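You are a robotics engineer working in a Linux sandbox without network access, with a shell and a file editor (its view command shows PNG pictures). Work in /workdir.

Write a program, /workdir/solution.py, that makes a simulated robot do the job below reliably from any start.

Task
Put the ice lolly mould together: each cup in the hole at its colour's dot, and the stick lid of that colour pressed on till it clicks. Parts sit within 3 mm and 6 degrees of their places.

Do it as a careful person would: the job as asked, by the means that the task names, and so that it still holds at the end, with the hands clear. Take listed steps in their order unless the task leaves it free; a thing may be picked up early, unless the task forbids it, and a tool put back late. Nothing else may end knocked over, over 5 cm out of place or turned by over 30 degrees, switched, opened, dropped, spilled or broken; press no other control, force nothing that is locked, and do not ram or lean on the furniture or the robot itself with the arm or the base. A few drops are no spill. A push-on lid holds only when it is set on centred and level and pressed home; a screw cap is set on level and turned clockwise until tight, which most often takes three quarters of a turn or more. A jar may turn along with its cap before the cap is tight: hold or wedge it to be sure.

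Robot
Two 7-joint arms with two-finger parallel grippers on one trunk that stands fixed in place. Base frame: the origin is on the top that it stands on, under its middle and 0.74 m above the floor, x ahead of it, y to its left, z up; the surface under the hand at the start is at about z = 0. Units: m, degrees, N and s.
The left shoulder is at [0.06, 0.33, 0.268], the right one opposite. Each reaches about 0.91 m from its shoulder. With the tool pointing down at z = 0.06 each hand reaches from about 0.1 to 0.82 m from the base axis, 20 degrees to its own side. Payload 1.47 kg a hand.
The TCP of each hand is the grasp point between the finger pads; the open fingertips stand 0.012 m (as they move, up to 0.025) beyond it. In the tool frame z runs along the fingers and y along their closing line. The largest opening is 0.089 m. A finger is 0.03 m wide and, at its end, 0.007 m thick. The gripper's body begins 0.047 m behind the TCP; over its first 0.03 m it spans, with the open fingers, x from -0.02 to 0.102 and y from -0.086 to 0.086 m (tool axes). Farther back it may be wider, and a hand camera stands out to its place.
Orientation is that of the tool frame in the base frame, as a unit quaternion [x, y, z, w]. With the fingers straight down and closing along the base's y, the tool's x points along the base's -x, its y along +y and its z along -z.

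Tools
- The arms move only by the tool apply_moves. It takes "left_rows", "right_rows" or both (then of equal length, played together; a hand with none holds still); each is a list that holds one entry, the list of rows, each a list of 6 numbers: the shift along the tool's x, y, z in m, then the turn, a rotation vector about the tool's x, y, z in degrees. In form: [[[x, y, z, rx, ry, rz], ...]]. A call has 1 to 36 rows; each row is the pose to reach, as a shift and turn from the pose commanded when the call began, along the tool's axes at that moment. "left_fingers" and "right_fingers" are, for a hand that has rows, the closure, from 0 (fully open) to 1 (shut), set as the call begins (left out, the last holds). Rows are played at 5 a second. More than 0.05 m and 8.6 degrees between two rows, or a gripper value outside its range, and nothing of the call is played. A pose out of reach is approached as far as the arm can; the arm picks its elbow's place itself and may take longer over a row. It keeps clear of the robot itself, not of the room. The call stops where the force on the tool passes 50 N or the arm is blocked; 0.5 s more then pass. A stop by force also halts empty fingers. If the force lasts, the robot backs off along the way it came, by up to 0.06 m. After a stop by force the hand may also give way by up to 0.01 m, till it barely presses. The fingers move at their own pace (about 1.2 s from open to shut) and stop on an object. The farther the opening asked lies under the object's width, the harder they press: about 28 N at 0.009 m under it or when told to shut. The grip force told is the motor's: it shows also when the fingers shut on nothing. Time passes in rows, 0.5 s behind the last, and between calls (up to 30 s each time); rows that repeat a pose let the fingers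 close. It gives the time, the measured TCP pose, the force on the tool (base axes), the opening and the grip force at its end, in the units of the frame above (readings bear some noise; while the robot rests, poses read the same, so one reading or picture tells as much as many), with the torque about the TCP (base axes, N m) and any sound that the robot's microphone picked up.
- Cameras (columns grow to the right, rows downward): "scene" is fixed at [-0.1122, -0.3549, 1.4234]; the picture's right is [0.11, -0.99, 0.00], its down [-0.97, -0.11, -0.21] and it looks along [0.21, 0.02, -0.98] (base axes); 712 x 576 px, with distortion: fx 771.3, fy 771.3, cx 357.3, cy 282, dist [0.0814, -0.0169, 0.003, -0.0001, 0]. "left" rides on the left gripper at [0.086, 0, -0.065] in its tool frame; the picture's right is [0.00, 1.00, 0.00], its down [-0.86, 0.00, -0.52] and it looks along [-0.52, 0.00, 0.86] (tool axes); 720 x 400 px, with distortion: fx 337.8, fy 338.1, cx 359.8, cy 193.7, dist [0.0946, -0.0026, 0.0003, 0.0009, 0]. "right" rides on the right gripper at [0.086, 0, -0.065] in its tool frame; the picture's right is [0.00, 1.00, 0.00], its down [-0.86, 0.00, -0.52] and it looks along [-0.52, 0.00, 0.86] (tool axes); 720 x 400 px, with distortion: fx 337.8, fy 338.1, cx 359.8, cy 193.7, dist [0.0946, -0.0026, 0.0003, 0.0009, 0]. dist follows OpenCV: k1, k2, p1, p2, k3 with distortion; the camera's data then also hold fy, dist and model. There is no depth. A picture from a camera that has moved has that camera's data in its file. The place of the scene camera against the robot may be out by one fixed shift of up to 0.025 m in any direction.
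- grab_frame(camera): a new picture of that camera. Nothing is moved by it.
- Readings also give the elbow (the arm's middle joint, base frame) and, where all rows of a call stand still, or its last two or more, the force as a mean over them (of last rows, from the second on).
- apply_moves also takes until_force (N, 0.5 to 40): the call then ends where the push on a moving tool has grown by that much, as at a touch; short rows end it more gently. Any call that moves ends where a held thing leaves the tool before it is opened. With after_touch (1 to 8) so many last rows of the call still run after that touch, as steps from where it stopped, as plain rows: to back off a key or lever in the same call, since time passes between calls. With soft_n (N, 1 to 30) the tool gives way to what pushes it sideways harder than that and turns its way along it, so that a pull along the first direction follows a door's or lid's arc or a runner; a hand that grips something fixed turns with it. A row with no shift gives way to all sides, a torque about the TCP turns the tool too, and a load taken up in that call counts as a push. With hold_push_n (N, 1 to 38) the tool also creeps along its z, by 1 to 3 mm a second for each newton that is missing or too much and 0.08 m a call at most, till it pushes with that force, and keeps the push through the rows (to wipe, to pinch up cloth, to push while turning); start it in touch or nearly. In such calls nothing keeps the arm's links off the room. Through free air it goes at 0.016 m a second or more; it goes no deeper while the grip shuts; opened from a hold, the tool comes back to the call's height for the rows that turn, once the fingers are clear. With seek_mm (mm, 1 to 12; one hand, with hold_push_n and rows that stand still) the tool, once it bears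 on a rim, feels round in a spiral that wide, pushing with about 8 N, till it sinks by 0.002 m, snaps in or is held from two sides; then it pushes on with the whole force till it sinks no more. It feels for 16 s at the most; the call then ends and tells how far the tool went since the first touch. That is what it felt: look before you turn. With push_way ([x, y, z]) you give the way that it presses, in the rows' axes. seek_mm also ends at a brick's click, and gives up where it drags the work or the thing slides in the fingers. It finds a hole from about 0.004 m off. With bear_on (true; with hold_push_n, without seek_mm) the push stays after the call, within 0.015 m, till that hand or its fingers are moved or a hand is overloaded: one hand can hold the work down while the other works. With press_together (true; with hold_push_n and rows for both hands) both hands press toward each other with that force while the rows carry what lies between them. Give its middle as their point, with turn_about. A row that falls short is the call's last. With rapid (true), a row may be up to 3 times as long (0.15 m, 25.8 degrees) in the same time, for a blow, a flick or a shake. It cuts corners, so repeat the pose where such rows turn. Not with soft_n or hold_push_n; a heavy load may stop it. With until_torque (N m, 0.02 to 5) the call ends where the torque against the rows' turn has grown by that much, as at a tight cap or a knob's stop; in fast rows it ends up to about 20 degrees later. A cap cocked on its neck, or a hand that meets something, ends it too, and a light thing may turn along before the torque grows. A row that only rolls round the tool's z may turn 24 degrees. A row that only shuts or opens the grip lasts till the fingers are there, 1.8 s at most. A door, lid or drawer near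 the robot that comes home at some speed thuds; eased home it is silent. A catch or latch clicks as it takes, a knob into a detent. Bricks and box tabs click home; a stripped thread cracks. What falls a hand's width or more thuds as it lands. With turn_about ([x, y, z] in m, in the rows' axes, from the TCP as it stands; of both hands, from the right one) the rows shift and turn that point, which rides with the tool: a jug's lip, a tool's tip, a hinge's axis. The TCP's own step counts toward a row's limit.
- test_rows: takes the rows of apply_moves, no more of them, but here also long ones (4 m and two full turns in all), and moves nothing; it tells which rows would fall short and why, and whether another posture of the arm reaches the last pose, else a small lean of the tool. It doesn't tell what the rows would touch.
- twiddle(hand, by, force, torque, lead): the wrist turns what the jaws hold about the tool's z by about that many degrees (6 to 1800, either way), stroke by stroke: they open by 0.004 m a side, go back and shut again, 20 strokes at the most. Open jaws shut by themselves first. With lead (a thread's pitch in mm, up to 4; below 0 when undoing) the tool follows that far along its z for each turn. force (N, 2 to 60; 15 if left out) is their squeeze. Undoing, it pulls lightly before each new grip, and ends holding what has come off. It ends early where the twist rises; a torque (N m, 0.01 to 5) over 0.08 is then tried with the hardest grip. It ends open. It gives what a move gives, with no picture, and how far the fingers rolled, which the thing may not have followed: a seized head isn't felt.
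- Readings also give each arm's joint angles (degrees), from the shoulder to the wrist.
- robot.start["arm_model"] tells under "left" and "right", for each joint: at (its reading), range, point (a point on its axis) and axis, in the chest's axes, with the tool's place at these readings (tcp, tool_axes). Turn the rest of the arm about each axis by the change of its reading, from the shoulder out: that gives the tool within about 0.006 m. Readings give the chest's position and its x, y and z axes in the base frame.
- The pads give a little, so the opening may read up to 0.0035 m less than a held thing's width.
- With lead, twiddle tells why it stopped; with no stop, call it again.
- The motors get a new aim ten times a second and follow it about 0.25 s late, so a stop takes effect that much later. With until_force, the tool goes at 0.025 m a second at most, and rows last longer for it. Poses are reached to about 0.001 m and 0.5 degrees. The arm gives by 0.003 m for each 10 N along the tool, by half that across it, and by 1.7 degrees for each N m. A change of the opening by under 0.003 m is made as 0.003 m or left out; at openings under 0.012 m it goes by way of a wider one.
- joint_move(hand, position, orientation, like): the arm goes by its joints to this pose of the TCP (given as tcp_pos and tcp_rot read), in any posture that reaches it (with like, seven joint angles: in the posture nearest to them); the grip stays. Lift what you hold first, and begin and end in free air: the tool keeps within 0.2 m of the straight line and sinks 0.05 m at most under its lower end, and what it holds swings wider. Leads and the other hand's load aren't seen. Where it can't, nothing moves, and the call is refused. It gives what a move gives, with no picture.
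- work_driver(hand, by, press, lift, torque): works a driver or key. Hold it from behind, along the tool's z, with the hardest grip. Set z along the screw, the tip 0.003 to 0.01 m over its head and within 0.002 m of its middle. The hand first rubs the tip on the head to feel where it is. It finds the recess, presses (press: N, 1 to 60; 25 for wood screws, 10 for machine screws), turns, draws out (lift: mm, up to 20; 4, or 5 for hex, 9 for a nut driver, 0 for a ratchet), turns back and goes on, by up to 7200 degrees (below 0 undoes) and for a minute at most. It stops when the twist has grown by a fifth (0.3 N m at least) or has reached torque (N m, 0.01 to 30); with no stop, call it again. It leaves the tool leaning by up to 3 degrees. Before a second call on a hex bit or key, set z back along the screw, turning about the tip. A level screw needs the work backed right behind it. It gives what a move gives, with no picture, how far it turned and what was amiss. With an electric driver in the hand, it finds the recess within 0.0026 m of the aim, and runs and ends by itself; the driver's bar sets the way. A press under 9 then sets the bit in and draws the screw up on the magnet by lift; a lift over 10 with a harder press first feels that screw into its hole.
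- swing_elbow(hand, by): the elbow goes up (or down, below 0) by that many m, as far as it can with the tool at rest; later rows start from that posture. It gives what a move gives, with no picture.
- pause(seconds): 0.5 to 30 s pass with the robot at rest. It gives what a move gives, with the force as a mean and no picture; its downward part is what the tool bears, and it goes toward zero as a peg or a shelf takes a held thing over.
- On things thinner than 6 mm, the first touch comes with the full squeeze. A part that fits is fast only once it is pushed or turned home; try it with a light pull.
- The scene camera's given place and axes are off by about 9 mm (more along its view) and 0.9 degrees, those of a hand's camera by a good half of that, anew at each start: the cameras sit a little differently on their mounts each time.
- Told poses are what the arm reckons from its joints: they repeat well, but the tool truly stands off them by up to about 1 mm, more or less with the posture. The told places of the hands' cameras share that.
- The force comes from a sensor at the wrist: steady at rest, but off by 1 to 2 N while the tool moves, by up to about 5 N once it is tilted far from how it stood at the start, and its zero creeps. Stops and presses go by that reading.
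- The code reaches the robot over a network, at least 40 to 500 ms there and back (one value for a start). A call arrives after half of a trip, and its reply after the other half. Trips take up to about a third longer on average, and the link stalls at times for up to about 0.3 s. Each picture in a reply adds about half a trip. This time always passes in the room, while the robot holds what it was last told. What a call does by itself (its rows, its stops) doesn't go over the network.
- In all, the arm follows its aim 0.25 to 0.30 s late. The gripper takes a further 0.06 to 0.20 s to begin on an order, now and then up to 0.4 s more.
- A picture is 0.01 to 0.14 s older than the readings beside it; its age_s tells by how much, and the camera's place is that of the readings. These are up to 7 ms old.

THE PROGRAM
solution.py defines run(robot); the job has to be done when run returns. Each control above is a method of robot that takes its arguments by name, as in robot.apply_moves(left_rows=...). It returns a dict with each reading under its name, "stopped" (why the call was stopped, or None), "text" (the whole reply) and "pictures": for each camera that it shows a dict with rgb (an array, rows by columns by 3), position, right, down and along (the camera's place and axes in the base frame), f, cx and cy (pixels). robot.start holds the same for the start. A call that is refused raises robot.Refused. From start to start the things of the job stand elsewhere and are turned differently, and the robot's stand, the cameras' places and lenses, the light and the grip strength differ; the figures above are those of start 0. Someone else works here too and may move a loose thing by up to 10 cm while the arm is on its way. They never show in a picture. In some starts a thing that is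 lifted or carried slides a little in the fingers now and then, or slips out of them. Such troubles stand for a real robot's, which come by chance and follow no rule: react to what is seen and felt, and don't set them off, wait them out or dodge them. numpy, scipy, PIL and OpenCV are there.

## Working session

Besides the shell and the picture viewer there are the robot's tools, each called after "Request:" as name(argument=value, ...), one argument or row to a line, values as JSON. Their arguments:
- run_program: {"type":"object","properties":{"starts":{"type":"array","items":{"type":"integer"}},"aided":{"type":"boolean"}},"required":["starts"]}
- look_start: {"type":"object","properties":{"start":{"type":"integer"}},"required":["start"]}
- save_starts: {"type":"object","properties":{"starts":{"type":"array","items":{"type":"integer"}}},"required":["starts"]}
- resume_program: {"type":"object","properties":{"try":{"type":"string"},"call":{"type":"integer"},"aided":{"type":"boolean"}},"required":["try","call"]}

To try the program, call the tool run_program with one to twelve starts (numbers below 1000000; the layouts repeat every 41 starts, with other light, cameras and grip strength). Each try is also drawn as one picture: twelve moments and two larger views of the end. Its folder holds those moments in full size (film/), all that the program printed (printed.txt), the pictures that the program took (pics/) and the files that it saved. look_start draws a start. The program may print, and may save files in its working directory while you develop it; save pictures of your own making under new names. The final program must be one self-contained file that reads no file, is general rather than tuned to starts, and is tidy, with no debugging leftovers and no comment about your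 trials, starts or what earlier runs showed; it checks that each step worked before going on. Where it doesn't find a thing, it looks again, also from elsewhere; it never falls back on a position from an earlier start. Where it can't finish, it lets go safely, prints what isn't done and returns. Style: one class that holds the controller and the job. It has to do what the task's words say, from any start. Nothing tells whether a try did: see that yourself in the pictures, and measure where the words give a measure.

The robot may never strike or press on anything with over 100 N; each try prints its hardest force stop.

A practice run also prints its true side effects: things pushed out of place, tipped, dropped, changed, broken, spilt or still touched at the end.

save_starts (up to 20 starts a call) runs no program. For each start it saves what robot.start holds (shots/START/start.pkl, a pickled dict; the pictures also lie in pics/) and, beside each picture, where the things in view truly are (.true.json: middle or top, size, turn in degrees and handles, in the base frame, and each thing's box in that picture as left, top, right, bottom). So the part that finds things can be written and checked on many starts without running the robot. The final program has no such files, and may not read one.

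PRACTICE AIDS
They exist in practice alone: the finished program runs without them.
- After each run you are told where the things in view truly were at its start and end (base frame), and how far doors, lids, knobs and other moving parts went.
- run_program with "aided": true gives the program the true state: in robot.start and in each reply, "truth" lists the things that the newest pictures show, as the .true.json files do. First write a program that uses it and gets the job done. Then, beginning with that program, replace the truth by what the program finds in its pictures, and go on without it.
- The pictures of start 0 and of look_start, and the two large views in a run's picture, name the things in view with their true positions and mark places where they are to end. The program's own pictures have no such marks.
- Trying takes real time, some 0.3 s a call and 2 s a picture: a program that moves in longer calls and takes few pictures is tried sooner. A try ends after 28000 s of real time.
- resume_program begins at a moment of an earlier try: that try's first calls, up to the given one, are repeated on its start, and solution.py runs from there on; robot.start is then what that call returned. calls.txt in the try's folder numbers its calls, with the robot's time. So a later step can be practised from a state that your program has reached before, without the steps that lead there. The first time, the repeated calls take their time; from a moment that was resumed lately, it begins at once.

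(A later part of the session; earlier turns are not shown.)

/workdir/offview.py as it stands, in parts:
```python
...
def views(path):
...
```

```bash
cd /workdir; cat src/d_control.py src/e_sight.py
```

```text
# ---------------------------------------------------------------- the controller and the job

BACK_WALL = 0.71
TRAVEL_HEIGHT = 0.135   # between steps the fingers and what they hold stay this high, over all loose things
PARKED = {"left": (3, -22, 0, 72, 0, 80, 0), "right": (-65, -22, 0, 95, 0, 90, 0)}
JOINT_WEIGHTS = np.array([1, 1, 0.8, 0.8, 0.5, 0.5, 0.3])


class LollyMould:
    def __init__(self, robot):
        self.robot = robot
        self.reading = robot.start
        chest = pose(self.reading["chest position"], np.array(self.reading["chest axes"]).T)
        self.arms = {hand: build_arm(self.reading["arm_model"][hand], chest) for hand in HANDS}
        self.mounts = {hand: pose() for hand in HANDS}
        self.sags = {hand: pose() for hand in HANDS}
        self.random = np.random.default_rng(0)
        shapes = build_shapes()
        self.parts = {(kind, colour): Record(
            kind=kind, colour=colour, name=f"{COLOURS[colour]} {kind}", shape=shapes[kind], pose=None, last=None,
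            views=[], hand=None, grip=None, grasp=None, misses=[], done=False)
            for kind in ("cup", "lid") for colour in range(len(COLOURS))}
        self.stand = None
        self.holes = None
        self.fixtures = {}
        left = self.body("left", self.joints("left"))
        self.left_wall = max(0.48, (left.links[0, :, 1] + left.radii).max() + 0.015, left.hand[0, :, 1].max() + 0.05)
        self.surveyed = False
        self.views = []

    # ------------------------------------------------------------ readings

    def tool(self, hand):
        axes = Rotation.from_quat(self.reading[f"{hand}_tcp_rot"]).as_matrix()
        return self.sags[hand] @ pose(self.reading[f"{hand}_tcp_pos"], axes)

    def joints(self, hand):
        return np.array(self.reading[f"{hand}_joint angles"], float)

    def width(self, hand):
        return float(np.clip(self.reading[f"{hand}_width"], 0, WIDEST))

    def force(self, hand):
        return np.array(self.reading.get(f"{hand}_mean force") or self.reading[f"{hand}_contact_force"], float)

    def load(self, hand):
        return next((part for part in self.parts.values() if part.hand == hand), None)

    def note(self, reply):
        self.reading = reply
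        for part in self.parts.values():
            if part.hand:
                part.pose = self.tool(part.hand) @ part.grip
        return not reply["stopped"]

    # ------------------------------------------------------------ what is in the way

    def solids(self, *but):
        """Boxes for the room and for all that stands on the table, but for these parts."""
        found = [MAST, boxes(pose(), [(0.3, 0, -0.1, 1, 2, 0.1, 0), (BACK_WALL + 0.5, 0, 0.5, 0.5, 2, 2, 0),
                                      (0, self.left_wall + 0.5, 0.5, 2, 0.5, 2, 0)])]
        if self.stand is not None:
            found.append(boxes(self.stand, STAND))
        for name, frame in self.fixtures.items():
            found += [boxes(frame @ offset, size) for offset, size in FIXTURES[name].solids]
        if "leaflet" not in self.fixtures:
            found.append(boxes(shift(0.44) @ LEAFLET_FACE, (0.2, 0, 0, 0.2, 1, 0.15, 0)))
        found += [boxes(part.pose, part.shape.sizes) for part in self.parts.values()
                  if part.pose is not None and not part.hand and not any(part is other for other in but)]
        return np.vstack(found)

    def body(self, hand, postures, width=None):
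        """An arm in these postures as balls: its links, and its gripper with what that holds."""
        arm, part = self.arms[hand], self.load(hand)
        links, tools = arm_balls(arm, np.atleast_2d(postures).astype(float))
        balls = padded_hand(self.width(hand) if width is None else width)
        if part:
            balls = np.vstack([balls, np.c_[carry(part.grip, part.shape.skin[::3]),
                                            np.full(len(part.shape.skin[::3]), 0.003)]])
        return Record(links=links, radii=arm.radii, order=arm.links, tools=tools,
                      hand=carry_all(tools, balls[:, :3]), sizes=balls[:, 3])

    def arm_room(self, body, solids, other):
        """The room to spare between an arm's links and the things, its own base and the other arm."""
        moving, wrist, base = body.order > 1, body.order > 5, body.order < 3
        links, radii = body.links[:, moving], body.radii[moving]
        return np.min([
            clearance(links, radii + 0.012, solids),
            ball_clearance(body.links[:, wrist], body.radii[wrist] + 0.02, body.links[:, base], body.radii[base]),
            ball_clearance(body.hand, body.sizes + 0.012, body.links[:, base], body.radii[base]),
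            ball_clearance(links, radii + 0.03, other.links, other.radii),
            ball_clearance(links, radii + 0.02, other.hand, other.sizes),
            ball_clearance(body.hand, body.sizes + 0.02, other.links, other.radii)], axis=0)

    def travel_room(self, hand, postures, solids, other):
        """The room to spare for an arm that travels freely in these postures."""
        body = self.body(hand, postures)
        return np.min([self.arm_room(body, solids, other),
                       clearance(body.hand, body.sizes + 0.012, solids),
                       ball_clearance(body.hand, body.sizes + 0.015, other.hand, other.sizes),
                       (body.hand[..., 2] - body.sizes).min(1) - TRAVEL_HEIGHT + 0.02,
                       wrist_lead(self.arms[hand], postures) - 0.02], axis=0)

    def strain(self, hand, postures):
        """How awkward each posture is: twisted, stretched, or near the end of a joint's range."""
        arm = self.arms[hand]
        spare = np.minimum(postures - arm.low, arm.high - postures)
        return (0.004 * np.abs(postures[:, 2]) + 0.002 * np.abs(postures[:, 4])
                + 0.03 * np.maximum(15 - spare, 0).sum(1) + 0.03 * np.maximum(40 - postures[:, 3], 0)
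                + 0.03 * np.maximum(25 - np.abs(postures[:, 5]), 0)
                + 20 * np.maximum(0.1 - wrist_lead(arm, postures), 0))

    def reach(self, hand, paths):
        """Postures along paths of tool poses (paths, poses, 4, 4), for several elbow places each.

        Gives the index of the path, the postures and their strain, for all that the arm can follow.
        """
        arm = self.arms[hand]
        seeds = seed_postures(arm, paths[:, 0])
        index = np.repeat(np.arange(len(paths)), seeds.shape[1])
        postures = seeds.reshape(-1, 1, 7)
        for k in range(paths.shape[1]):
            found, good = solve_arm(arm, paths[index, k], postures[:, -1])
            if k:
                good &= np.abs(found - postures[:, -1]).max(1) < 45
            index, postures = index[good], np.concatenate([postures, found[:, None]], axis=1)[good]
        postures = postures[:, 1:]
        return index, postures, self.strain(hand, postures.reshape(-1, 7)).reshape(-1, paths.shape[1]).max(1)

    # ------------------------------------------------------------ moves

    def route(self, hand, goal):
        """Postures that lead to the goal, clear of everything."""
        arm, start = self.arms[hand], self.joints(hand)
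        solids, other = self.solids(), self.body(OTHER[hand], self.joints(OTHER[hand]))
        nodes = np.array([start, goal], float)
        ends = np.minimum(self.travel_room(hand, nodes, solids, other) - 0.002, 0)

        def free(a, b):
            track = np.linspace(a, b, int(np.abs((b - a) * JOINT_WEIGHTS).max() / 2.5) + 2)
            allowed = np.min([end * np.clip(2 - np.abs(track - node).max(1) / 15, 0, 1)
                              for end, node in zip(ends, nodes)], axis=0)
            return all((self.travel_room(hand, track[k::4], solids, other) >= allowed[k::4]).all()
                       for k in (2, 0, 1, 3) if k < len(track))

        known = {}
        for spread in (0, 12, 25, 45):
            if spread:
                share = self.random.choice([0, 0.25, 0.5, 0.75, 1], (150, 1))
                extra = start + share * (nodes[1] - start) + self.random.normal(0, spread, (150, 7))
                extra[:, 1] -= self.random.uniform(0, spread, 150)
                extra = np.clip(extra, arm.low + 3, arm.high - 3)
                nodes = np.vstack([nodes, extra[self.travel_room(hand, extra, solids, other) > 0.008][:40]])
            lengths = np.linalg.norm((nodes[:, None] - nodes) * JOINT_WEIGHTS, axis=2) + 15
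            for _ in range(120):
                for edge in known:
                    lengths[edge] = lengths[edge[::-1]] = lengths[edge] if known[edge] else np.inf
                before = dijkstra(lengths, indices=1, return_predecessors=True)[1]
                if before[0] < 0:
                    break
                path = [0]
                while path[-1] != 1:
                    path.append(before[path[-1]])
                for edge in zip(path, path[1:]):
                    if edge not in known:
                        known[edge] = free(nodes[edge[0]], nodes[edge[1]])
                    if not known[edge]:
                        break
                else:
                    return nodes[path]
        raise RuntimeError(f"no free way for the {hand} arm")

    def departure(self, hand, posture):
        """How far the links of an arm are from where they would be in this posture."""
        links = arm_balls(self.arms[hand], np.array([self.joints(hand), posture], float))[0]
        return np.linalg.norm(links[0] - links[1], axis=1).max()

    def travel(self, hand, goal):
        """Moves an arm by its joints to a posture, in stretches short enough for it to keep to the route."""
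        for _ in range(6):
            route = self.route(hand, goal)
            stops = []
            for a, b in zip(route, route[1:]):
                stride = 40 if wrist_lead(self.arms[hand], np.linspace(a, b, 5)).min() > 0.08 else 12
                stops += list(np.linspace(a, b, int(np.abs((b - a) * JOINT_WEIGHTS).max() / stride) + 2)[1:])
            for stop in stops:
                tool = tool_at(self.arms[hand], stop)
                try:
                    arrived = self.note(self.robot.joint_move(
                        hand=hand, position=tool[:3, 3].tolist(), like=stop.tolist(),
                        orientation=Rotation.from_matrix(tool[:3, :3]).as_quat().tolist()))
                except self.robot.Refused as refusal:
                    raise RuntimeError(f"the {hand} arm refused a move: {refusal}") from None
                if not arrived:
                    raise RuntimeError(f"the {hand} arm was stopped: {self.reading['stopped']}")
                if self.departure(hand, stop) > 0.03:
                    break
            if apart(self.tool(hand), tool_at(self.arms[hand], goal))[0] < 0.008:
                return
        raise RuntimeError(f"the {hand} arm did not get there")

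    def slide(self, hand, *tools, step=0.025, guard=None, opening=None):
        """Moves the tool straight through these poses; tells whether it got there without a stop."""
        start = last = self.tool(hand)
        rows = []
        for tool in tools:
            metres, degrees = apart(last, tool)
            count = int(max(metres / step, degrees / 5)) + 1
            for k in range(1, count + 1):
                row = inverse(start) @ between(last, tool, k / count)
                rows.append([*row[:3, 3].tolist(), *np.degrees(rotation_vector(row[:3, :3])).tolist()])
            last = tool
        if len(rows) > 35:
            return self.slide(hand, *tools, step=step * 1.3, guard=guard, opening=opening)
        orders = {f"{hand}_rows": [rows + rows[-1:]]}
        if guard:
            orders["until_force"] = guard
        if opening is not None:
            orders[f"{hand}_fingers"] = float(np.clip(1 - opening / WIDEST, 0, 1))
        return self.note(self.robot.apply_moves(**orders))

    def fingers(self, hand, opening):
        self.note(self.robot.apply_moves(**{f"{hand}_rows": [[[0.0] * 6] * 2],
                                            f"{hand}_fingers": float(np.clip(1 - opening / WIDEST, 0, 1))}))

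    def raised(self, tool, width, part=None, grip=None):
        """The tool pose straight above this one, from which the arm can travel."""
        lowest = carry(tool, hand_balls(width)[:, :3])[:, 2].min()
        if part:
            lowest = min(lowest, carry(tool @ grip, part.shape.corners)[:, 2].min())
        return shift(z=max(TRAVEL_HEIGHT + 0.018 * bool(part) - lowest, 0)) @ tool

    def way_out(self, tool, width, part=None, grip=None):
        """Two tool poses that lead up out of the things on the table, and the room that this way leaves."""
        solids, balls = self.solids(part), hand_balls(width)
        sideways = [(way * np.cos(angle), way * np.sin(angle), 0.002)
                    for way in (0.012, 0.03, 0.055) for angle in np.radians(np.arange(0, 360, 30))]
        offsets = [0.04 * UP, -0.04 * tool[:3, 2]] + sideways if part else [-0.045 * tool[:3, 2], 0.04 * UP]
        if part:
            skin = carry(grip, part.shape.skin)
            # What a part stands in does not hold it back.
            around = solids[box_distances(carry(tool, skin), solids).min(0) > -0.004]
        best = None
        for offset in offsets:
            first = shift(*offset) @ tool
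            way = [first, self.raised(first, width, part, grip)]
            track = np.array([between(a, b, share) for a, b in zip([tool] + way, way)
                              for share in np.linspace(0, 1, 9)])
            rooms = [clearance(carry_all(track, balls[:, :3]), balls[:, 3], solids)]
            if part:
                rooms.append(clearance(carry_all(track, skin), 0.0, around))
            room = min(gaps.min() - min(gaps[0], 0.001) for gaps in rooms)
            if best is None or room > best[1]:
                best = way, room
            if room > -0.0015:
                break
        return best

    def rise(self, hand):
        """Brings a hand up to where it can travel."""
        part, tool = self.load(hand), self.tool(hand)
        held = (part, part.grip) if part else ()
        if self.raised(tool, self.width(hand), *held)[2, 3] > tool[2, 3] + 0.01:
            first, top = self.way_out(tool, self.width(hand), *held)[0]
            self.slide(hand, first, step=0.012)
            self.slide(hand, top)

    def park(self, hand):
        if self.departure(hand, PARKED[hand]) > 0.05:
            self.rise(hand)
            self.travel(hand, PARKED[hand])

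    # ------------------------------------------------------------ pictures

    def screens(self, hand, tool=None, posture=None):
        """Boxes for the robot itself, as it hides things from this hand's camera."""
        found = []
        for side in HANDS:
            arm, own = self.arms[side], side == hand and tool is not None
            links = arm_balls(arm, np.array([posture if own else self.joints(side)]))[0][0]
            sizes = np.c_[links, np.outer(arm.radii, (1, 1, 0.85, 0.9))]
            found += [boxes(pose(), sizes[arm.links < 6] if side == hand else sizes),
                      hand_boxes(tool if own else self.tool(side), self.width(side))]
        return np.vstack(found)

    def snap(self, hand):
        picture = self.robot.grab_frame(camera=hand)["pictures"][hand]
        axes = Rotation.from_matrix(np.c_[picture["right"], picture["down"], picture["along"]]).as_matrix()
        view = Record(hand=hand, told=pose(picture["position"], axes), image=balance(picture["rgb"]),
                      focal=np.array([picture["f"], picture.get("fy", picture["f"])]),
                      middle=np.array([picture["cx"], picture["cy"]]), screens=self.screens(hand),
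                      dist=np.array(picture.get("dist", np.zeros(5)), float), tool=self.tool(hand))
        view.camera = self.sags[hand] @ view.told @ self.mounts[hand]
        view.labels = classify(view.image)
        view.dots = find_dots(view)
        self.views = self.views[-24:] + [view]
        return view

    def viewpoints(self, hand, points, distance, yaws, pitches):
        """Postures from which a hand's camera looks at one of these points from this far, with their costs."""
        aims = list(product(points, yaws, pitches))
        tools = np.array([level(*point, yaw) @ turn("y", 180 + pitch) @ turn("y", -LENS_TILT) @ shift(z=-distance)
                          @ turn("y", LENS_TILT) @ shift(*-LENS) for point, yaw, pitch in aims])
        index, postures, strains = self.reach(hand, tools[:, None])
        costs = strains + 0.003 * np.linalg.norm((postures[:, 0] - self.joints(hand)) * JOINT_WEIGHTS, axis=1)
        order = np.argsort(costs)
        solids, other = self.solids(), self.body(OTHER[hand], self.joints(OTHER[hand]))
        found = {}
        for _ in range(3):
            firsts = order[np.unique(index[order], return_index=True)[1]]
            if len(firsts):
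                free = firsts[self.travel_room(hand, postures[firsts, 0], solids, other) > 0.004]
                found.update({index[k]: k for k in free})
                order = order[~np.isin(order, firsts) & ~np.isin(index[order], list(found))]
        return [Record(posture=postures[k, 0], tool=tools[number], yaw=aims[number][1], pitch=aims[number][2],
                       cost=costs[k]) for number, k in found.items()]

    def in_sight(self, hand, spot, points):
        """Which of the points a camera would show from a viewpoint."""
        camera = spot.tool @ shift(*LENS) @ turn("y", -LENS_TILT)
        x, y, depth = carry(inverse(camera), points).T
        shown = (np.abs(x) < 0.5 * depth) & (np.abs(y) < 0.9 * depth) & (np.hypot(y, depth) < 0.62)
        if shown.any():
            screens = np.vstack([self.screens(hand, spot.tool, spot.posture), self.solids(*self.parts.values())])
            shown[shown] = ~blocked(camera[:3, 3], points[shown], screens)
        return shown

    def sweep(self, hand, points, worth, distance, least):
        """Takes pictures of the points of the table that are worth most, and lowers their worth."""
        self.park(OTHER[hand])
        self.rise(hand)
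        while worth.sum() > least:
            targets = self.random.choice(len(points), min(16, (worth > 0).sum()), False, worth / worth.sum())
            spots = self.viewpoints(hand, np.clip(points[targets], (0.05, -0.7, 0), (0.5, 0.6, 1)), distance,
                                    (-15, 15, 90, 180, -90), (25, 5))
            shown = [self.in_sight(hand, spot, points) for spot in spots]
            gains = [worth[seen].sum() / (1 + 0.5 * spot.cost) for spot, seen in zip(spots, shown)]
            if not spots or max(gains) < least:
                return
            best = int(np.argmax(gains))
            worth[shown[best]] *= 0.15
            self.travel(hand, spots[best].posture)
            yield self.snap(hand)

    def calibrate(self, hand):
        """Finds how a camera really sits on its hand, from pictures of the stand's dots from several sides."""
        self.park(OTHER[hand])
        middle = carry(self.stand, (0, 0, PLATE))
        spots = self.viewpoints(hand, [middle], 0.25, range(-180, 180, 20), (28, 10, -8))
        spots = [spot for spot in spots if self.in_sight(hand, spot, carry(self.stand, DOTS)).sum() >= 5]
        used, views = [], []
        while len(used) < min(5, len(spots)):
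            spot = max(spots, key=lambda spot: min(
                [min(apart(spot.tool, other.tool)[1], 100) + 1.5 * abs(spot.pitch - other.pitch) for other in used],
                default=0) - 25 * spot.cost)
            used.append(spot)
        for spot in sorted(used, key=lambda spot: spot.posture[6]):
            self.travel(hand, spot.posture)
            views.append(self.snap(hand))
        return views

    def fit_mount(self, hand, views):
        sightings = []
        for view in views:
            frame, dots = match_stand(view)
            if len(dots) >= 4:
                turned = twin(frame, self.stand) is not frame
                sightings += [(view, len(DOTS) - 1 - hole if turned else hole, dot) for hole, dot in dots.items()]
                self.stand = twin(frame, self.stand) if len(dots) == len(DOTS) else self.stand
        votes = np.zeros((len(COLOURS), len(DOTS)))
        for _, hole, dot in sightings:
            votes[dot.colour, hole] += 1
        holes = linear_sum_assignment(-votes)[1]
        sightings = [(view, hole, dot) for view, hole, dot in sightings if dot.whole and holes[dot.colour] == hole]
        if len(sightings) < 15:
            return False

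        def misfit(values):
            for view in views:
                view.camera = view.told @ nudge(values[:6])
            dots = carry(self.stand @ level(*values[6:]), DOTS)
            return np.concatenate([project(view, dots[hole]) - dot.pixel for view, hole, dot in sightings]
                                  + [0.25 * values[:9] / (0.005, 0.005, 0.005, 0.01, 0.01, 0.01, 1, 1, 0.0015)])

        fit = least_squares(misfit, np.zeros(10), x_scale=[0.01] * 9 + [1], loss="soft_l1", f_scale=0.5)
        self.stand = shift(z=-fit.x[8]) @ self.stand @ level(*fit.x[6:])
        self.holes, self.mounts[hand], self.sags[hand] = holes, nudge(fit.x[:6]), shift(z=-fit.x[8])
        for view in self.views:
            view.camera = self.sags[view.hand] @ view.told @ self.mounts[view.hand]
        self.fit = fit
        return np.median(np.abs(fit.fun)) < 0.6
```

```bash
cd /workdir; cat src/f_plan.py; cat solution.py dev.py truth.py offplan.py offview.py build.py
```

```text
    # ------------------------------------------------------------ planning

    def seat(self, part):
        """Where a part belongs."""
        cup = self.parts["cup", part.colour]
        if part.kind == "lid" and cup.done:
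            return cup.pose @ shift(z=LID_SEAT)
        place = self.stand @ shift(*HOLES[self.holes[part.colour]]) @ shift(z=CUP_SEAT)
        return place @ shift(z=LID_SEAT) if part.kind == "lid" else place

    def workable(self, hand, paths, costs, solids):
        """The paths that an arm can follow while the other is parked, cheapest first: index, postures, cost."""
        if not len(paths):
            return
        index, postures, strains = self.reach(hand, np.array(paths))
        costs = np.array(costs)[index] + strains
        other = self.body(OTHER[hand], PARKED[OTHER[hand]])
        told = set()
        for k in np.argsort(costs):
            if index[k] not in told and self.arm_room(self.body(hand, postures[k]), solids, other).min() > 0:
                told.add(index[k])
                yield index[k], postures[k], costs[k]

    def plan_puts(self, hand, part, grips, width, targets, costs):
        """The ways to bring a part, held in one of these grips, down to one of these poses and to let it go."""
        solids, balls = self.solids(part), padded_hand(width + 0.008)
        ways = []
        for (number, grip), (target, cost) in product(enumerate(grips), zip(targets, costs)):
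            tool = target @ inverse(grip)
            if lean(tool) > 116:
                above = self.raised(tool, width, part, grip)
                track = np.array([between(tool, above, share) for share in (0, 0.1, 0.2, 0.35, 0.5)])
                room = clearance(carry_all(track, balls[:, :3]), balls[:, 3], solids).min()
                if room > 0.0005:
                    ways.append(Record(number=number, target=target, path=[tool, above],
                                       cost=cost + 100 * max(0.005 - room, 0)))
        for k, postures, cost in self.workable(hand, [way.path for way in ways], [way.cost for way in ways], solids):
            yield Record(number=ways[k].number, target=ways[k].target, above=postures[-1], cost=cost)

    def plan_seating(self, hand, part, grips, width):
        seat = self.seat(part)
        return self.plan_puts(hand, part, grips, width, [seat, seat @ turn("z", 180)], [0, 0])

    def onward_costs(self, part):
        """For each hand and grasp, the cost of seating a part from there, with one handover at most."""
        grasps = part.shape.grasps
        direct = {hand: np.full(len(grasps), np.inf) for hand in HANDS}
        for hand, width in product(HANDS, {grasp.width for grasp in grasps if grasp.final}):
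            finals = [k for k, grasp in enumerate(grasps) if grasp.final and grasp.width == width]
            for put in self.plan_seating(hand, part, [inverse(grasps[k].tool) for k in finals], width):
                k = finals[put.number]
                direct[hand][k] = min(direct[hand][k], put.cost + grasps[k].cost)
        onward = {}
        for hand in HANDS:
            passed = [direct[OTHER[hand]][k] + handover_costs(part.shape, grasps[k])
                      for k in np.flatnonzero(np.isfinite(direct[OTHER[hand]]))]
            passed = np.min(passed or [np.inf], axis=0) + [grasp.cost for grasp in grasps]
            onward[hand] = np.minimum(direct[hand], passed)
        return onward

    def penalty(self, part, hand, grasp):
        """Grasps that have failed on a part are tried again last."""
        return sum(2.0 * (grasp is missed and hand == by) + 0.5 * (grasp.site == missed.site)
                   for by, missed in part.misses)

    def openings(self, part):
        """The grasps by which the fingers get at a part where it is."""
        solids = self.solids(part)
        for number, grasp in enumerate(part.shape.grasps):
            tool = part.pose @ grasp.tool
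            if lean(tool) < 116:
                continue
            near = tool @ shift(z=-0.045)
            path = [tool, near, shift(z=0.03) @ self.raised(near, grasp.width)]
            track = np.array([between(tool, near, share) for share in (0, 0.25, 0.5, 0.75)]
                             + [between(*path[1:], share) for share in (0, 0.2, 0.4, 0.7, 1)])
            shut = padded_hand(grasp.width)
            shut_room = clearance(carry_all(track[:1], shut[:, :3]), shut[:, 3], solids)[0]
            if shut_room < 0.0008:
                continue
            options = []
            for gap, cost in ((0.009, 0), (0.006, 0.1), (0.0035, 0.5)):
                balls = padded_hand(grasp.width + 2 * gap)
                room = min(shut_room, clearance(carry_all(track, balls[:, :3]), balls[:, 3], solids).min())
                if room > 0.0008:
                    options.append((cost + 150 * max(0.005 - room, 0), grasp.width + 2 * gap))
            if options:
                cost, opening = min(options)
                hidden = blocked(carry(near, LENS), carry(part.pose, part.shape.filling), solids).mean()
                yield Record(number=number, grasp=grasp, path=path, opening=opening,
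                             cost=cost + 0.012 * (180 - lean(tool)) + 0.8 * hidden)

    def plan_pick(self, part, onward=None, prefer=None):
        """The best way to take a part: for seating it if the onward costs are given, else just to move it."""
        solids, options = self.solids(part), list(self.openings(part))
        for passes in (1, 2):
            picks = []
            for hand in HANDS:
                costs = np.array([option.cost + self.penalty(part, hand, option.grasp) + (
                    option.grasp.cost if onward is None else onward[hand][option.number] if passes == 1 else
                    option.grasp.cost + np.min(handover_costs(part.shape, option.grasp) + onward[OTHER[hand]]))
                    - 0.6 * bool(prefer and prefer.hand == hand and prefer.grasp is option.grasp)
                    for option in options])
                usable = np.flatnonzero(np.isfinite(costs))
                for k, postures, cost in islice(self.workable(
                        hand, [options[k].path for k in usable], costs[usable], solids), 6):
                    option = options[usable[k]]
                    room = self.way_out(option.path[0], option.grasp.width, part, inverse(option.grasp.tool))[1]
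                    picks.append(Record(hand=hand, grasp=option.grasp, opening=option.opening, path=option.path,
                                        above=postures[-1], cost=cost + 300 * max(-room - 0.0015, 0)))
                    if room > -0.0015:
                        break
            if picks:
                return min(picks, key=lambda pick: pick.cost)
        raise RuntimeError(f"no hand gets at the {part.name}")

    def plan_handover(self, part, onward):
        """Where the hands meet and how the free one takes the part."""
        giver, taker = part.hand, OTHER[part.hand]
        held = Record(tool=inverse(part.grip), width=part.grasp.width, handovers=None)
        costs = (handover_costs(part.shape, held) + onward[taker]
                 + [self.penalty(part, taker, grasp) for grasp in part.shape.grasps])
        solids = self.solids()
        spots = np.array(list(product((0.27, 0.34, 0.41), (-0.2, -0.1, 0, 0.1, 0.2), (0.19, 0.25))))
        under = box_distances(spots * (1, 1, 0) + 0.045 * UP, solids[solids[:, 2] > 0]).min(1)
        spot_costs = 8 * np.maximum(0.07 - under, 0) + 4 * (spots[:, 2] - 0.19) + np.abs(spots[:, 1])
        good = np.argsort(spot_costs + self.random.uniform(0, 0.1, len(spots)))
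        order = [k for k in np.argsort(costs)[:16] if np.isfinite(costs[k])]
        for numbers, places in ((order[:4], good[:10]), (order[:4], good[10:]), (order[4:], good[::2])):
            meetings = []
            for number, place, bearing, tip, slope in product(numbers, places, (-50, -25, 0, 25, 50), (0, -25, 25),
                                                              (0, 30)):
                grasp = part.shape.grasps[number]
                own, new = held.tool[:3, 2], grasp.tool[:3, 2]
                up, across = -(own + new), (new - own) * self.arms[giver].side
                up, across = up / np.linalg.norm(up), across / np.linalg.norm(across)
                axes = pose(part.shape.middle, np.c_[np.cross(across, up), across, up])
                frame = level(*spots[place], bearing) @ turn("y", -slope) @ turn("x", tip) @ inverse(axes)
                meetings.append((grasp, frame @ held.tool, frame @ grasp.tool, costs[number] + spot_costs[place]))
            if not meetings:
                continue
            total = np.array([meeting[3] for meeting in meetings])
            chosen = {}
            for column, hand in enumerate((giver, taker), 1):
                index, postures, strains = self.reach(hand, np.array(
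                    [(meeting[column], meeting[column] @ shift(z=-HANDOVER_GAP)) for meeting in meetings]))
                least = np.full(len(meetings), np.inf)
                np.minimum.at(least, index, strains)
                total += least
                chosen[hand] = {index[k]: postures[k] for k in np.argsort(-strains)}
            for k in np.argsort(total)[:min(150, np.isfinite(total).sum())]:
                grasp = meetings[k][0]
                gives, takes = self.body(giver, chosen[giver][k]), self.body(taker, chosen[taker][k], grasp.width + 0.02)
                rooms = [self.arm_room(gives, solids, self.body(taker, chosen[taker][k][0], grasp.width + 0.02)),
                         self.arm_room(takes, solids, self.body(giver, chosen[giver][k][0]))]
                for body in (gives, takes):
                    rooms += [clearance(body.hand, body.sizes + 0.015, solids),
                              (body.hand[..., 2] - body.sizes).min(1) - TRAVEL_HEIGHT]
                if np.min(rooms) > 0.003:
                    return Record(grasp=grasp, meet=chosen[giver][k][0], wait=chosen[taker][k][1])
        raise RuntimeError(f"no way to pass the {part.name} on")

    def plan_set_down(self, part):
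        """A free place on the table for a held part, near the hand and away from the stand."""
        solids = self.solids(part)
        spots = np.array(list(product(np.arange(0.16, 0.5, 0.03), np.arange(-0.72, 0.5, 0.03), [0.03])))
        room = box_distances(spots, solids[solids[:, 2] > 0]).min(1)
        costs = (30 * np.maximum(0.11 - room, 0) + np.linalg.norm(spots - part.pose[:3, 3], axis=1)
                 + 3 * np.maximum(0.25 - np.hypot(spots[:, 0] - 0.06, np.abs(spots[:, 1]) - 0.33), 0))
        for rest in part.shape.rests if part.kind == "cup" else part.shape.rests[1:] + part.shape.rests[:1]:
            choices = list(product(np.argsort(costs)[:12], range(0, 360, 30), (0, 180)))
            targets = [level(*spots[k, :2], 0, yaw) @ shift(*-carry(rest, part.shape.middle)[:2]) @ rest
                       @ turn("z", flip) for k, yaw, flip in choices]
            put = next(self.plan_puts(part.hand, part, [part.grip], part.grasp.width, targets,
                                      [costs[k] for k, _, _ in choices]), None)
            if put:
                return put
        raise RuntimeError(f"no place to put the {part.name} down")
import sys;sys.path.insert(0,'/workdir')
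from dev import *
from truth import *
def run(robot):
    t0=time.time();r=Tap(robot);m=LollyMould(r)
    for h in HANDS: m.slide(h,shift(z=max(0,.36-m.tool(h)[2,3]))@m.tool(h),step=.04)
    for h,ys in (('right',(-.45,-.1)),('left',(.05,.33))):
        m.park(OTHER[h])
        for y in ys:
            sp=m.viewpoints(h,[(.42,y,0)],.66,(165,180,195),(38,))
            m.travel(h,min(sp,key=lambda s:s.cost).posture);m.snap(h)
    m.fixtures=fixtures(r.truth);t=r.truth['lolly stand'];m.stand=level(*t['centre'][:2],0,t['yaw'])
    pts=np.array(list(product(np.arange(-.04,.63,.04),np.arange(-.8,.7,.04),[.03])))
    worth=np.where(pts[:,0]<.1,.3,1.)*(pts[:,1]<m.fixtures['carton'][1,3]+.12 if 'carton' in m.fixtures else 1)
    for h,sg in (('left',1),('right',-1)):
        w=worth*(pts[:,1]*sg>-.1);w0=w.copy()
        print(h,[len(match_stand(v)[1]) for v in m.sweep(h,pts,w,.41,12)],[len(match_stand(v)[1]) for v in m.calibrate(h)])
        worth=np.where(w0>0,w,worth)
    print('real %.0f'%(time.time()-t0),'calls',r.n)
"development harness: logs every call, for replay"
import os,sys,pickle,time,traceback
sys.path.insert(0,'/workdir')
import numpy as np,cv2
np.set_printoptions(precision=4,suppress=True,linewidth=170)
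def pack(r):
    r=dict(r)
    if r.get('pictures'): r['pictures']={c:{**p,'rgb':cv2.imencode('.png',p['rgb'],[cv2.IMWRITE_PNG_COMPRESSION,1])[1]} for c,p in r['pictures'].items()}
    return r
def unpack(r):
    r=dict(r)
    if r.get('pictures'): r['pictures']={c:{**p,'rgb':cv2.imdecode(p['rgb'],1)} for c,p in r['pictures'].items()}
    return r
class Tap:
    def __init__(s,robot):
        s._r=robot;s.start=robot.start;s.Refused=robot.Refused;s._f=open('log.pkl','wb');s.n=0;s.truth={};s.spent=0
        s._put('start',{},robot.start)
    def _put(s,name,kw,r):
        if isinstance(r,dict):
            for t in r.get('truth') or []: s.truth[t['name']]=t
        pickle.dump((name,kw,pack(r) if isinstance(r,dict) else r),s._f);s._f.flush()
    def __getattr__(s,name):
        def call(**kw):
            s.n+=1;t=time.time()
            try: r=getattr(s._r,name)(**kw)
            except s.Refused as e: s._put(name,kw,str(e));raise
            finally: s.spent+=time.time()-t
            s._put(name,kw,r);return r
        return call
def read(path):
    out=[]
    with open(path,'rb') as f:
        while True:
            try: out.append(pickle.load(f))
            except (EOFError,pickle.UnpicklingError): return out
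class End(BaseException): pass
class Replay:
    class Refused(Exception): pass
    def __init__(s,path,strict=True):
        s.log=read(path);s.start=unpack(s.log[0][2]);s.n=0;s.truth={};s.strict=strict
    def __getattr__(s,name):
        def call(**kw):
            s.n+=1
            if s.n>=len(s.log): raise End('end of log')
            n,k,r=s.log[s.n]
            if n!=name: raise End(f'diverged at {s.n}: {name} for {n}')
            if isinstance(r,str): raise s.Refused(r)
            for t in r.get('truth') or []: s.truth[t['name']]=t
            return unpack(r)
        return call
from mould import *
def part_pose(t,kind):
    "pose from a truth entry (sign of tilt is ambiguous)"
    c=np.array(t['centre']);h=0.0425 if kind=='cup' else -0.002
    return [level(*c,t['yaw'])@turn(ax,s*t['tilt'])@shift(z=-h) for ax in 'xy' for s in(1,-1)]
def fixtures(th):
    f={}
    if 'leaflet' in th:
        t=th['leaflet'];f['leaflet']=level(*t['centre'][:2],0,(t['yaw']+90+90)%180-90)@shift(-.0965)
    if 'biscuit box' in th:
        t=th['biscuit box'];f['carton']=level(*t['centre'][:2],0,(t['yaw']+90+90)%180-90)@shift(-.0275)
    for n,k in(('stick block','block'),('cup drainer','drainer')):
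        if n in th:
            t=th[n];f[k]=level(*t['centre'][:2],0,t['yaw']+(90 if t['size'][0]<t['size'][1] else 0))
    return f
import sys,time,os
os.environ['OMP_NUM_THREADS']='1';os.environ['OPENBLAS_NUM_THREADS']='1'
from truth import *
from stats import things
from util import load
np.set_printoptions(precision=2,suppress=True,linewidth=170)
class Fake:
    def __init__(s,i): s.start=load(i)
def setq(m,h,q,w=None):
    T=tool_at(m.arms[h],q);r=dict(m.reading);r[h+'_joint angles']=list(q);r[h+'_tcp_pos']=T[:3,3];r[h+'_tcp_rot']=Rotation.from_matrix(T[:3,:3]).as_quat();r['stopped']=None
    if w is not None:r[h+'_width']=w
    m.note(r)
def go(m,h,q,log):
    t=time.time();r=m.route(h,q);log.append('r%d%s'%(len(r)-1,'(%.0fs)'%(time.time()-t) if time.time()-t>1 else ''));setq(m,h,q)
def world(i):
    m=LollyMould(Fake(i));th=things(i);m.fixtures=fixtures(th);t=th['lolly stand'];m.stand=level(*t['centre'][:2],0,t['yaw']);m.holes=list(range(6))
    ys=[]
    for (k,c),p in m.parts.items():
        t=th.get(COLOURS[c]+(' lolly cup' if k=='cup' else ' stick lid'))
        if not t: continue
        ys.append(t['centre'][1])
        c=part_pose(t,k);c=c[2:] if t['tilt']==114 else c[:2]
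        S=m.solids(p);p.pose=max(c,key=lambda T:min(box_distances(carry(T,p.shape.skin),S[S[:,2]>0]).min(),.002)+1e-6*m.random.random())
    m.left_wall=max(.485,max(ys)+.16)
    return m
for i in map(int,sys.argv[1:]):
    t0=time.time();m=world(i);out=[];log=[]
    for h in HANDS[::-1]:
        try: go(m,h,PARKED[h],log)
        except RuntimeError as e: out.append('park '+str(e))
    for h in HANDS: setq(m,h,PARKED[h])
    for p in m.parts.values():
        if p.pose is None: continue
        try:
            on=m.onward_costs(p);pk=m.plan_pick(p,on);h=pk.hand
            s='%s %s:%s@%.0f c%.1f'%(p.name,h[0],pk.grasp.site,180-lean(pk.path[0]),pk.cost)
            setq(m,h,m.joints(h),pk.opening);go(m,h,pk.above,log)
            p.hand=h;p.grip=inverse(pk.grasp.tool);p.grasp=pk.grasp
            top=m.way_out(pk.path[0],pk.grasp.width,p,p.grip)[0][1];q,ok=solve_arm(m.arms[h],top[None],pk.above[None]);setq(m,h,q[0],pk.grasp.width)
            for n in range(4):
                put=next(m.plan_seating(p.hand,p,[p.grip],p.grasp.width),None) if p.grasp.final else None
                if put:break
                ho=m.plan_handover(p,on);g=p.hand;t=OTHER[g];s+=' >%s:%s'%(t[0],ho.grasp.site)
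                go(m,g,ho.meet,log);setq(m,t,m.joints(t),ho.grasp.width+.02);go(m,t,ho.wait,log)
                W=p.pose;p.hand=t;p.grasp=ho.grasp;p.grip=inverse(ho.grasp.tool)
                q,ok=solve_arm(m.arms[t],(W@ho.grasp.tool)[None],ho.wait[None]);setq(m,t,q[0],ho.grasp.width)
                q,ok=solve_arm(m.arms[g],(m.tool(g)@shift(z=-.075))[None],ho.meet[None]);setq(m,g,q[0])
                go(m,g,PARKED[g],log)
            h=p.hand;go(m,h,put.above,log);p.hand=None;p.pose=put.target;p.done=True
            if pk.cost>3.6 or s.count('>')>1 or(pk.cost>2 and '>' not in s): out.append(s)
        except RuntimeError as e:
            out.append('FAIL %s %s %s'%(p.name,e,p.pose[:3,3]));p.hand=None;p.pose=m.seat(p)
        for h in HANDS: setq(m,h,PARKED[h])
    print(i,'%.0fs'%(time.time()-t0),'; '.join(out),'|',' '.join(l for l in log if l not in('r1','r2')),flush=True)
import os
os.environ['OMP_NUM_THREADS']='1';os.environ['OPENBLAS_NUM_THREADS']='1'
from dev import *
from truth import *
cv2.setNumThreads(1)
class Feed:
    def grab_frame(s,camera): return s.next
def views(path):
    log=read(path+'/log.pkl');f=Feed();f.start=log[0][2];m=LollyMould(f);th={};V=[]
    for i,(n,k,r) in enumerate(log):
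        if isinstance(r,str):continue
        for t in r.get('truth') or []: th[t['name']]=t
        if n=='grab_frame': f.next=unpack(r);V.append(m.snap(k['camera']));V[-1].n=i
        elif 'left_tcp_pos' in r: m.note({'stopped':None,**r})
    m.views=V
    return m,V,th
def calibrated(path):
    m,V,th=views(path);t=th['lolly stand'];m.stand=level(*t['centre'][:2],0,t['yaw']);out=[]
    for h in HANDS:
        W=[v for v in V if v.hand==h and v.told[2,3]<.33][-5:]
        if len(W)==5: ok=m.fit_mount(h,W);out.append('%s %s n%d rms%.2f mount %s %s stand %s'%(h[0],ok,len(m.fit.fun)//2-4,m.fit.fun.std(),(m.fit.x[:3]*1e3).round(1),np.degrees(m.fit.x[3:6]).round(2),(1e3*(np.r_[m.stand[:2,3]-t['centre'][:2],m.fit.x[8]])).round(1)))
    return m,V,th,out
import glob
def source():
    out=''
    for f in sorted(glob.glob('/workdir/src/?_*.py')):
        t=open(f).read().rstrip('\n')+'\n'
        out+=t if not out or t.startswith('\n') else '\n\n'+t
    return out
if __name__=='__main__':
    open('/workdir/mould.py','w').write(source())
```

```bash
cd /workdir; cat sheet.py; ls runs; python - <<'E'
from offview import *
from sheet import sheet
m,V,th=views('runs/012_start1')
print(len(V),[ (v.hand[0],v.camera[:3,3].round(2).tolist()) for v in V])
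for k,t in th.items(): print(k,np.round(t['centre'],3),t.get('yaw'),t.get('tilt'))
ims=[np.clip(v.image,0,255).astype(np.uint8) for v in V[:12]]
rows=[np.hstack([cv2.resize(i,(540,300),interpolation=cv2.INTER_AREA) for i in ims[k:k+3]]) for k in range(0,12,3)]
cv2.imwrite('pics/m.png',np.vstack(rows)[...,::-1])
E
```

```text
import sys,glob,cv2,numpy as np
def sheet(ims,cols=3,w=600,out='/workdir/pics/m.png'):
    ims=[cv2.resize(i,(w,int(w*i.shape[0]/i.shape[1])),interpolation=cv2.INTER_AREA) if i.shape[1]!=w else i for i in ims]
    while len(ims)%cols: ims.append(ims[0]*0)
    cv2.imwrite(out,np.vstack([np.hstack(ims[i:i+cols]) for i in range(0,len(ims),cols)]))
if __name__=='__main__':
    ims=[]
    for a in sys.argv[1:]:
        d,*ns=a.split(':')
        fs=[f for f in sorted(glob.glob(f'/workdir/runs/{d}/pics/*.png')) if '000_' not in f]
        if ns: lo,hi=map(int,ns[0].split('-'));fs=[f for f in fs if lo<=int(f.split('/')[-1].split('_')[0])<=hi]
        for f in fs:
            im=cv2.imread(f);cv2.putText(im,f.split('/')[-1][:-4],(5,20),0,.7,(255,255,0),2);ims.append(im)
    sheet(ims,3 if len(ims)>4 else 2,600 if len(ims)>4 else 720)
004_start0
005_start5
006_start5
007_start3
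008_start0
008_start17
009_start12
010_start12
011_start0
011_start17
012_start1
012_start11
012_start2
012_start20
012_start27
012_start29
012_start31
012_start8
22 [('r', [0.35, -0.47, 0.66]), ('r', [0.35, -0.12, 0.66]), ('l', [0.34, 0.05, 0.65]), ('l', [0.35, 0.31, 0.66]), ('l', [0.58, 0.24, 0.4]), ('l', [0.5, 0.36, 0.4]), ('l', [0.55, 0.16, 0.44]), ('l', [0.08, -0.01, 0.44]), ('l', [0.25, -0.26, 0.31]), ('l', [0.27, -0.27, 0.32]), ('l', [0.35, -0.29, 0.3]), ('l', [0.42, -0.26, 0.26]), ('l', [0.34, -0.12, 0.26]), ('r', [0.58, -0.52, 0.4]), ('r', [0.42, -0.44, 0.4]), ('r', [0.2, -0.1, 0.4]), ('r', [0.55, -0.48, 0.44]), ('r', [0.25, -0.25, 0.32]), ('r', [0.29, -0.1, 0.26]), ('r', [0.41, -0.31, 0.26]), ('r', [0.27, -0.27, 0.32]), ('r', [0.22, -0.34, 0.3])]
lolly stand [ 0.265 -0.26   0.033] 36.0 0
red lolly cup [ 0.31  -0.038  0.043] -45.0 0
blue lolly cup [0.501 0.102 0.043] -31.0 0
green lolly cup [ 0.454 -0.146  0.043] -166.0 0
purple lolly cup [0.309 0.105 0.048] -87.0 0
orange lolly cup [ 0.17  -0.088  0.043] -107.0 0
red stick lid [ 0.447 -0.478  0.054] 126.0 2
yellow stick lid [ 0.349 -0.574  0.053] -150.0 6
blue stick lid [ 0.109 -0.55   0.02 ] 68.0 108
green stick lid [ 0.203 -0.451  0.02 ] -2.0 108
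purple stick lid [ 0.54  -0.619  0.02 ] -29.0 108
orange stick lid [ 0.34  -0.442  0.054] -89.0 0
stick block [ 0.341 -0.485  0.028] -89.0 0
cup drainer [0.312 0.062 0.012] -87.0 0
leaflet [ 0.627 -0.262  0.133] -96.0 0
yellow lolly cup [0.239 0.101 0.048] -87.0 0
biscuit box [0.7   0.28  0.055] -82.0 0
```

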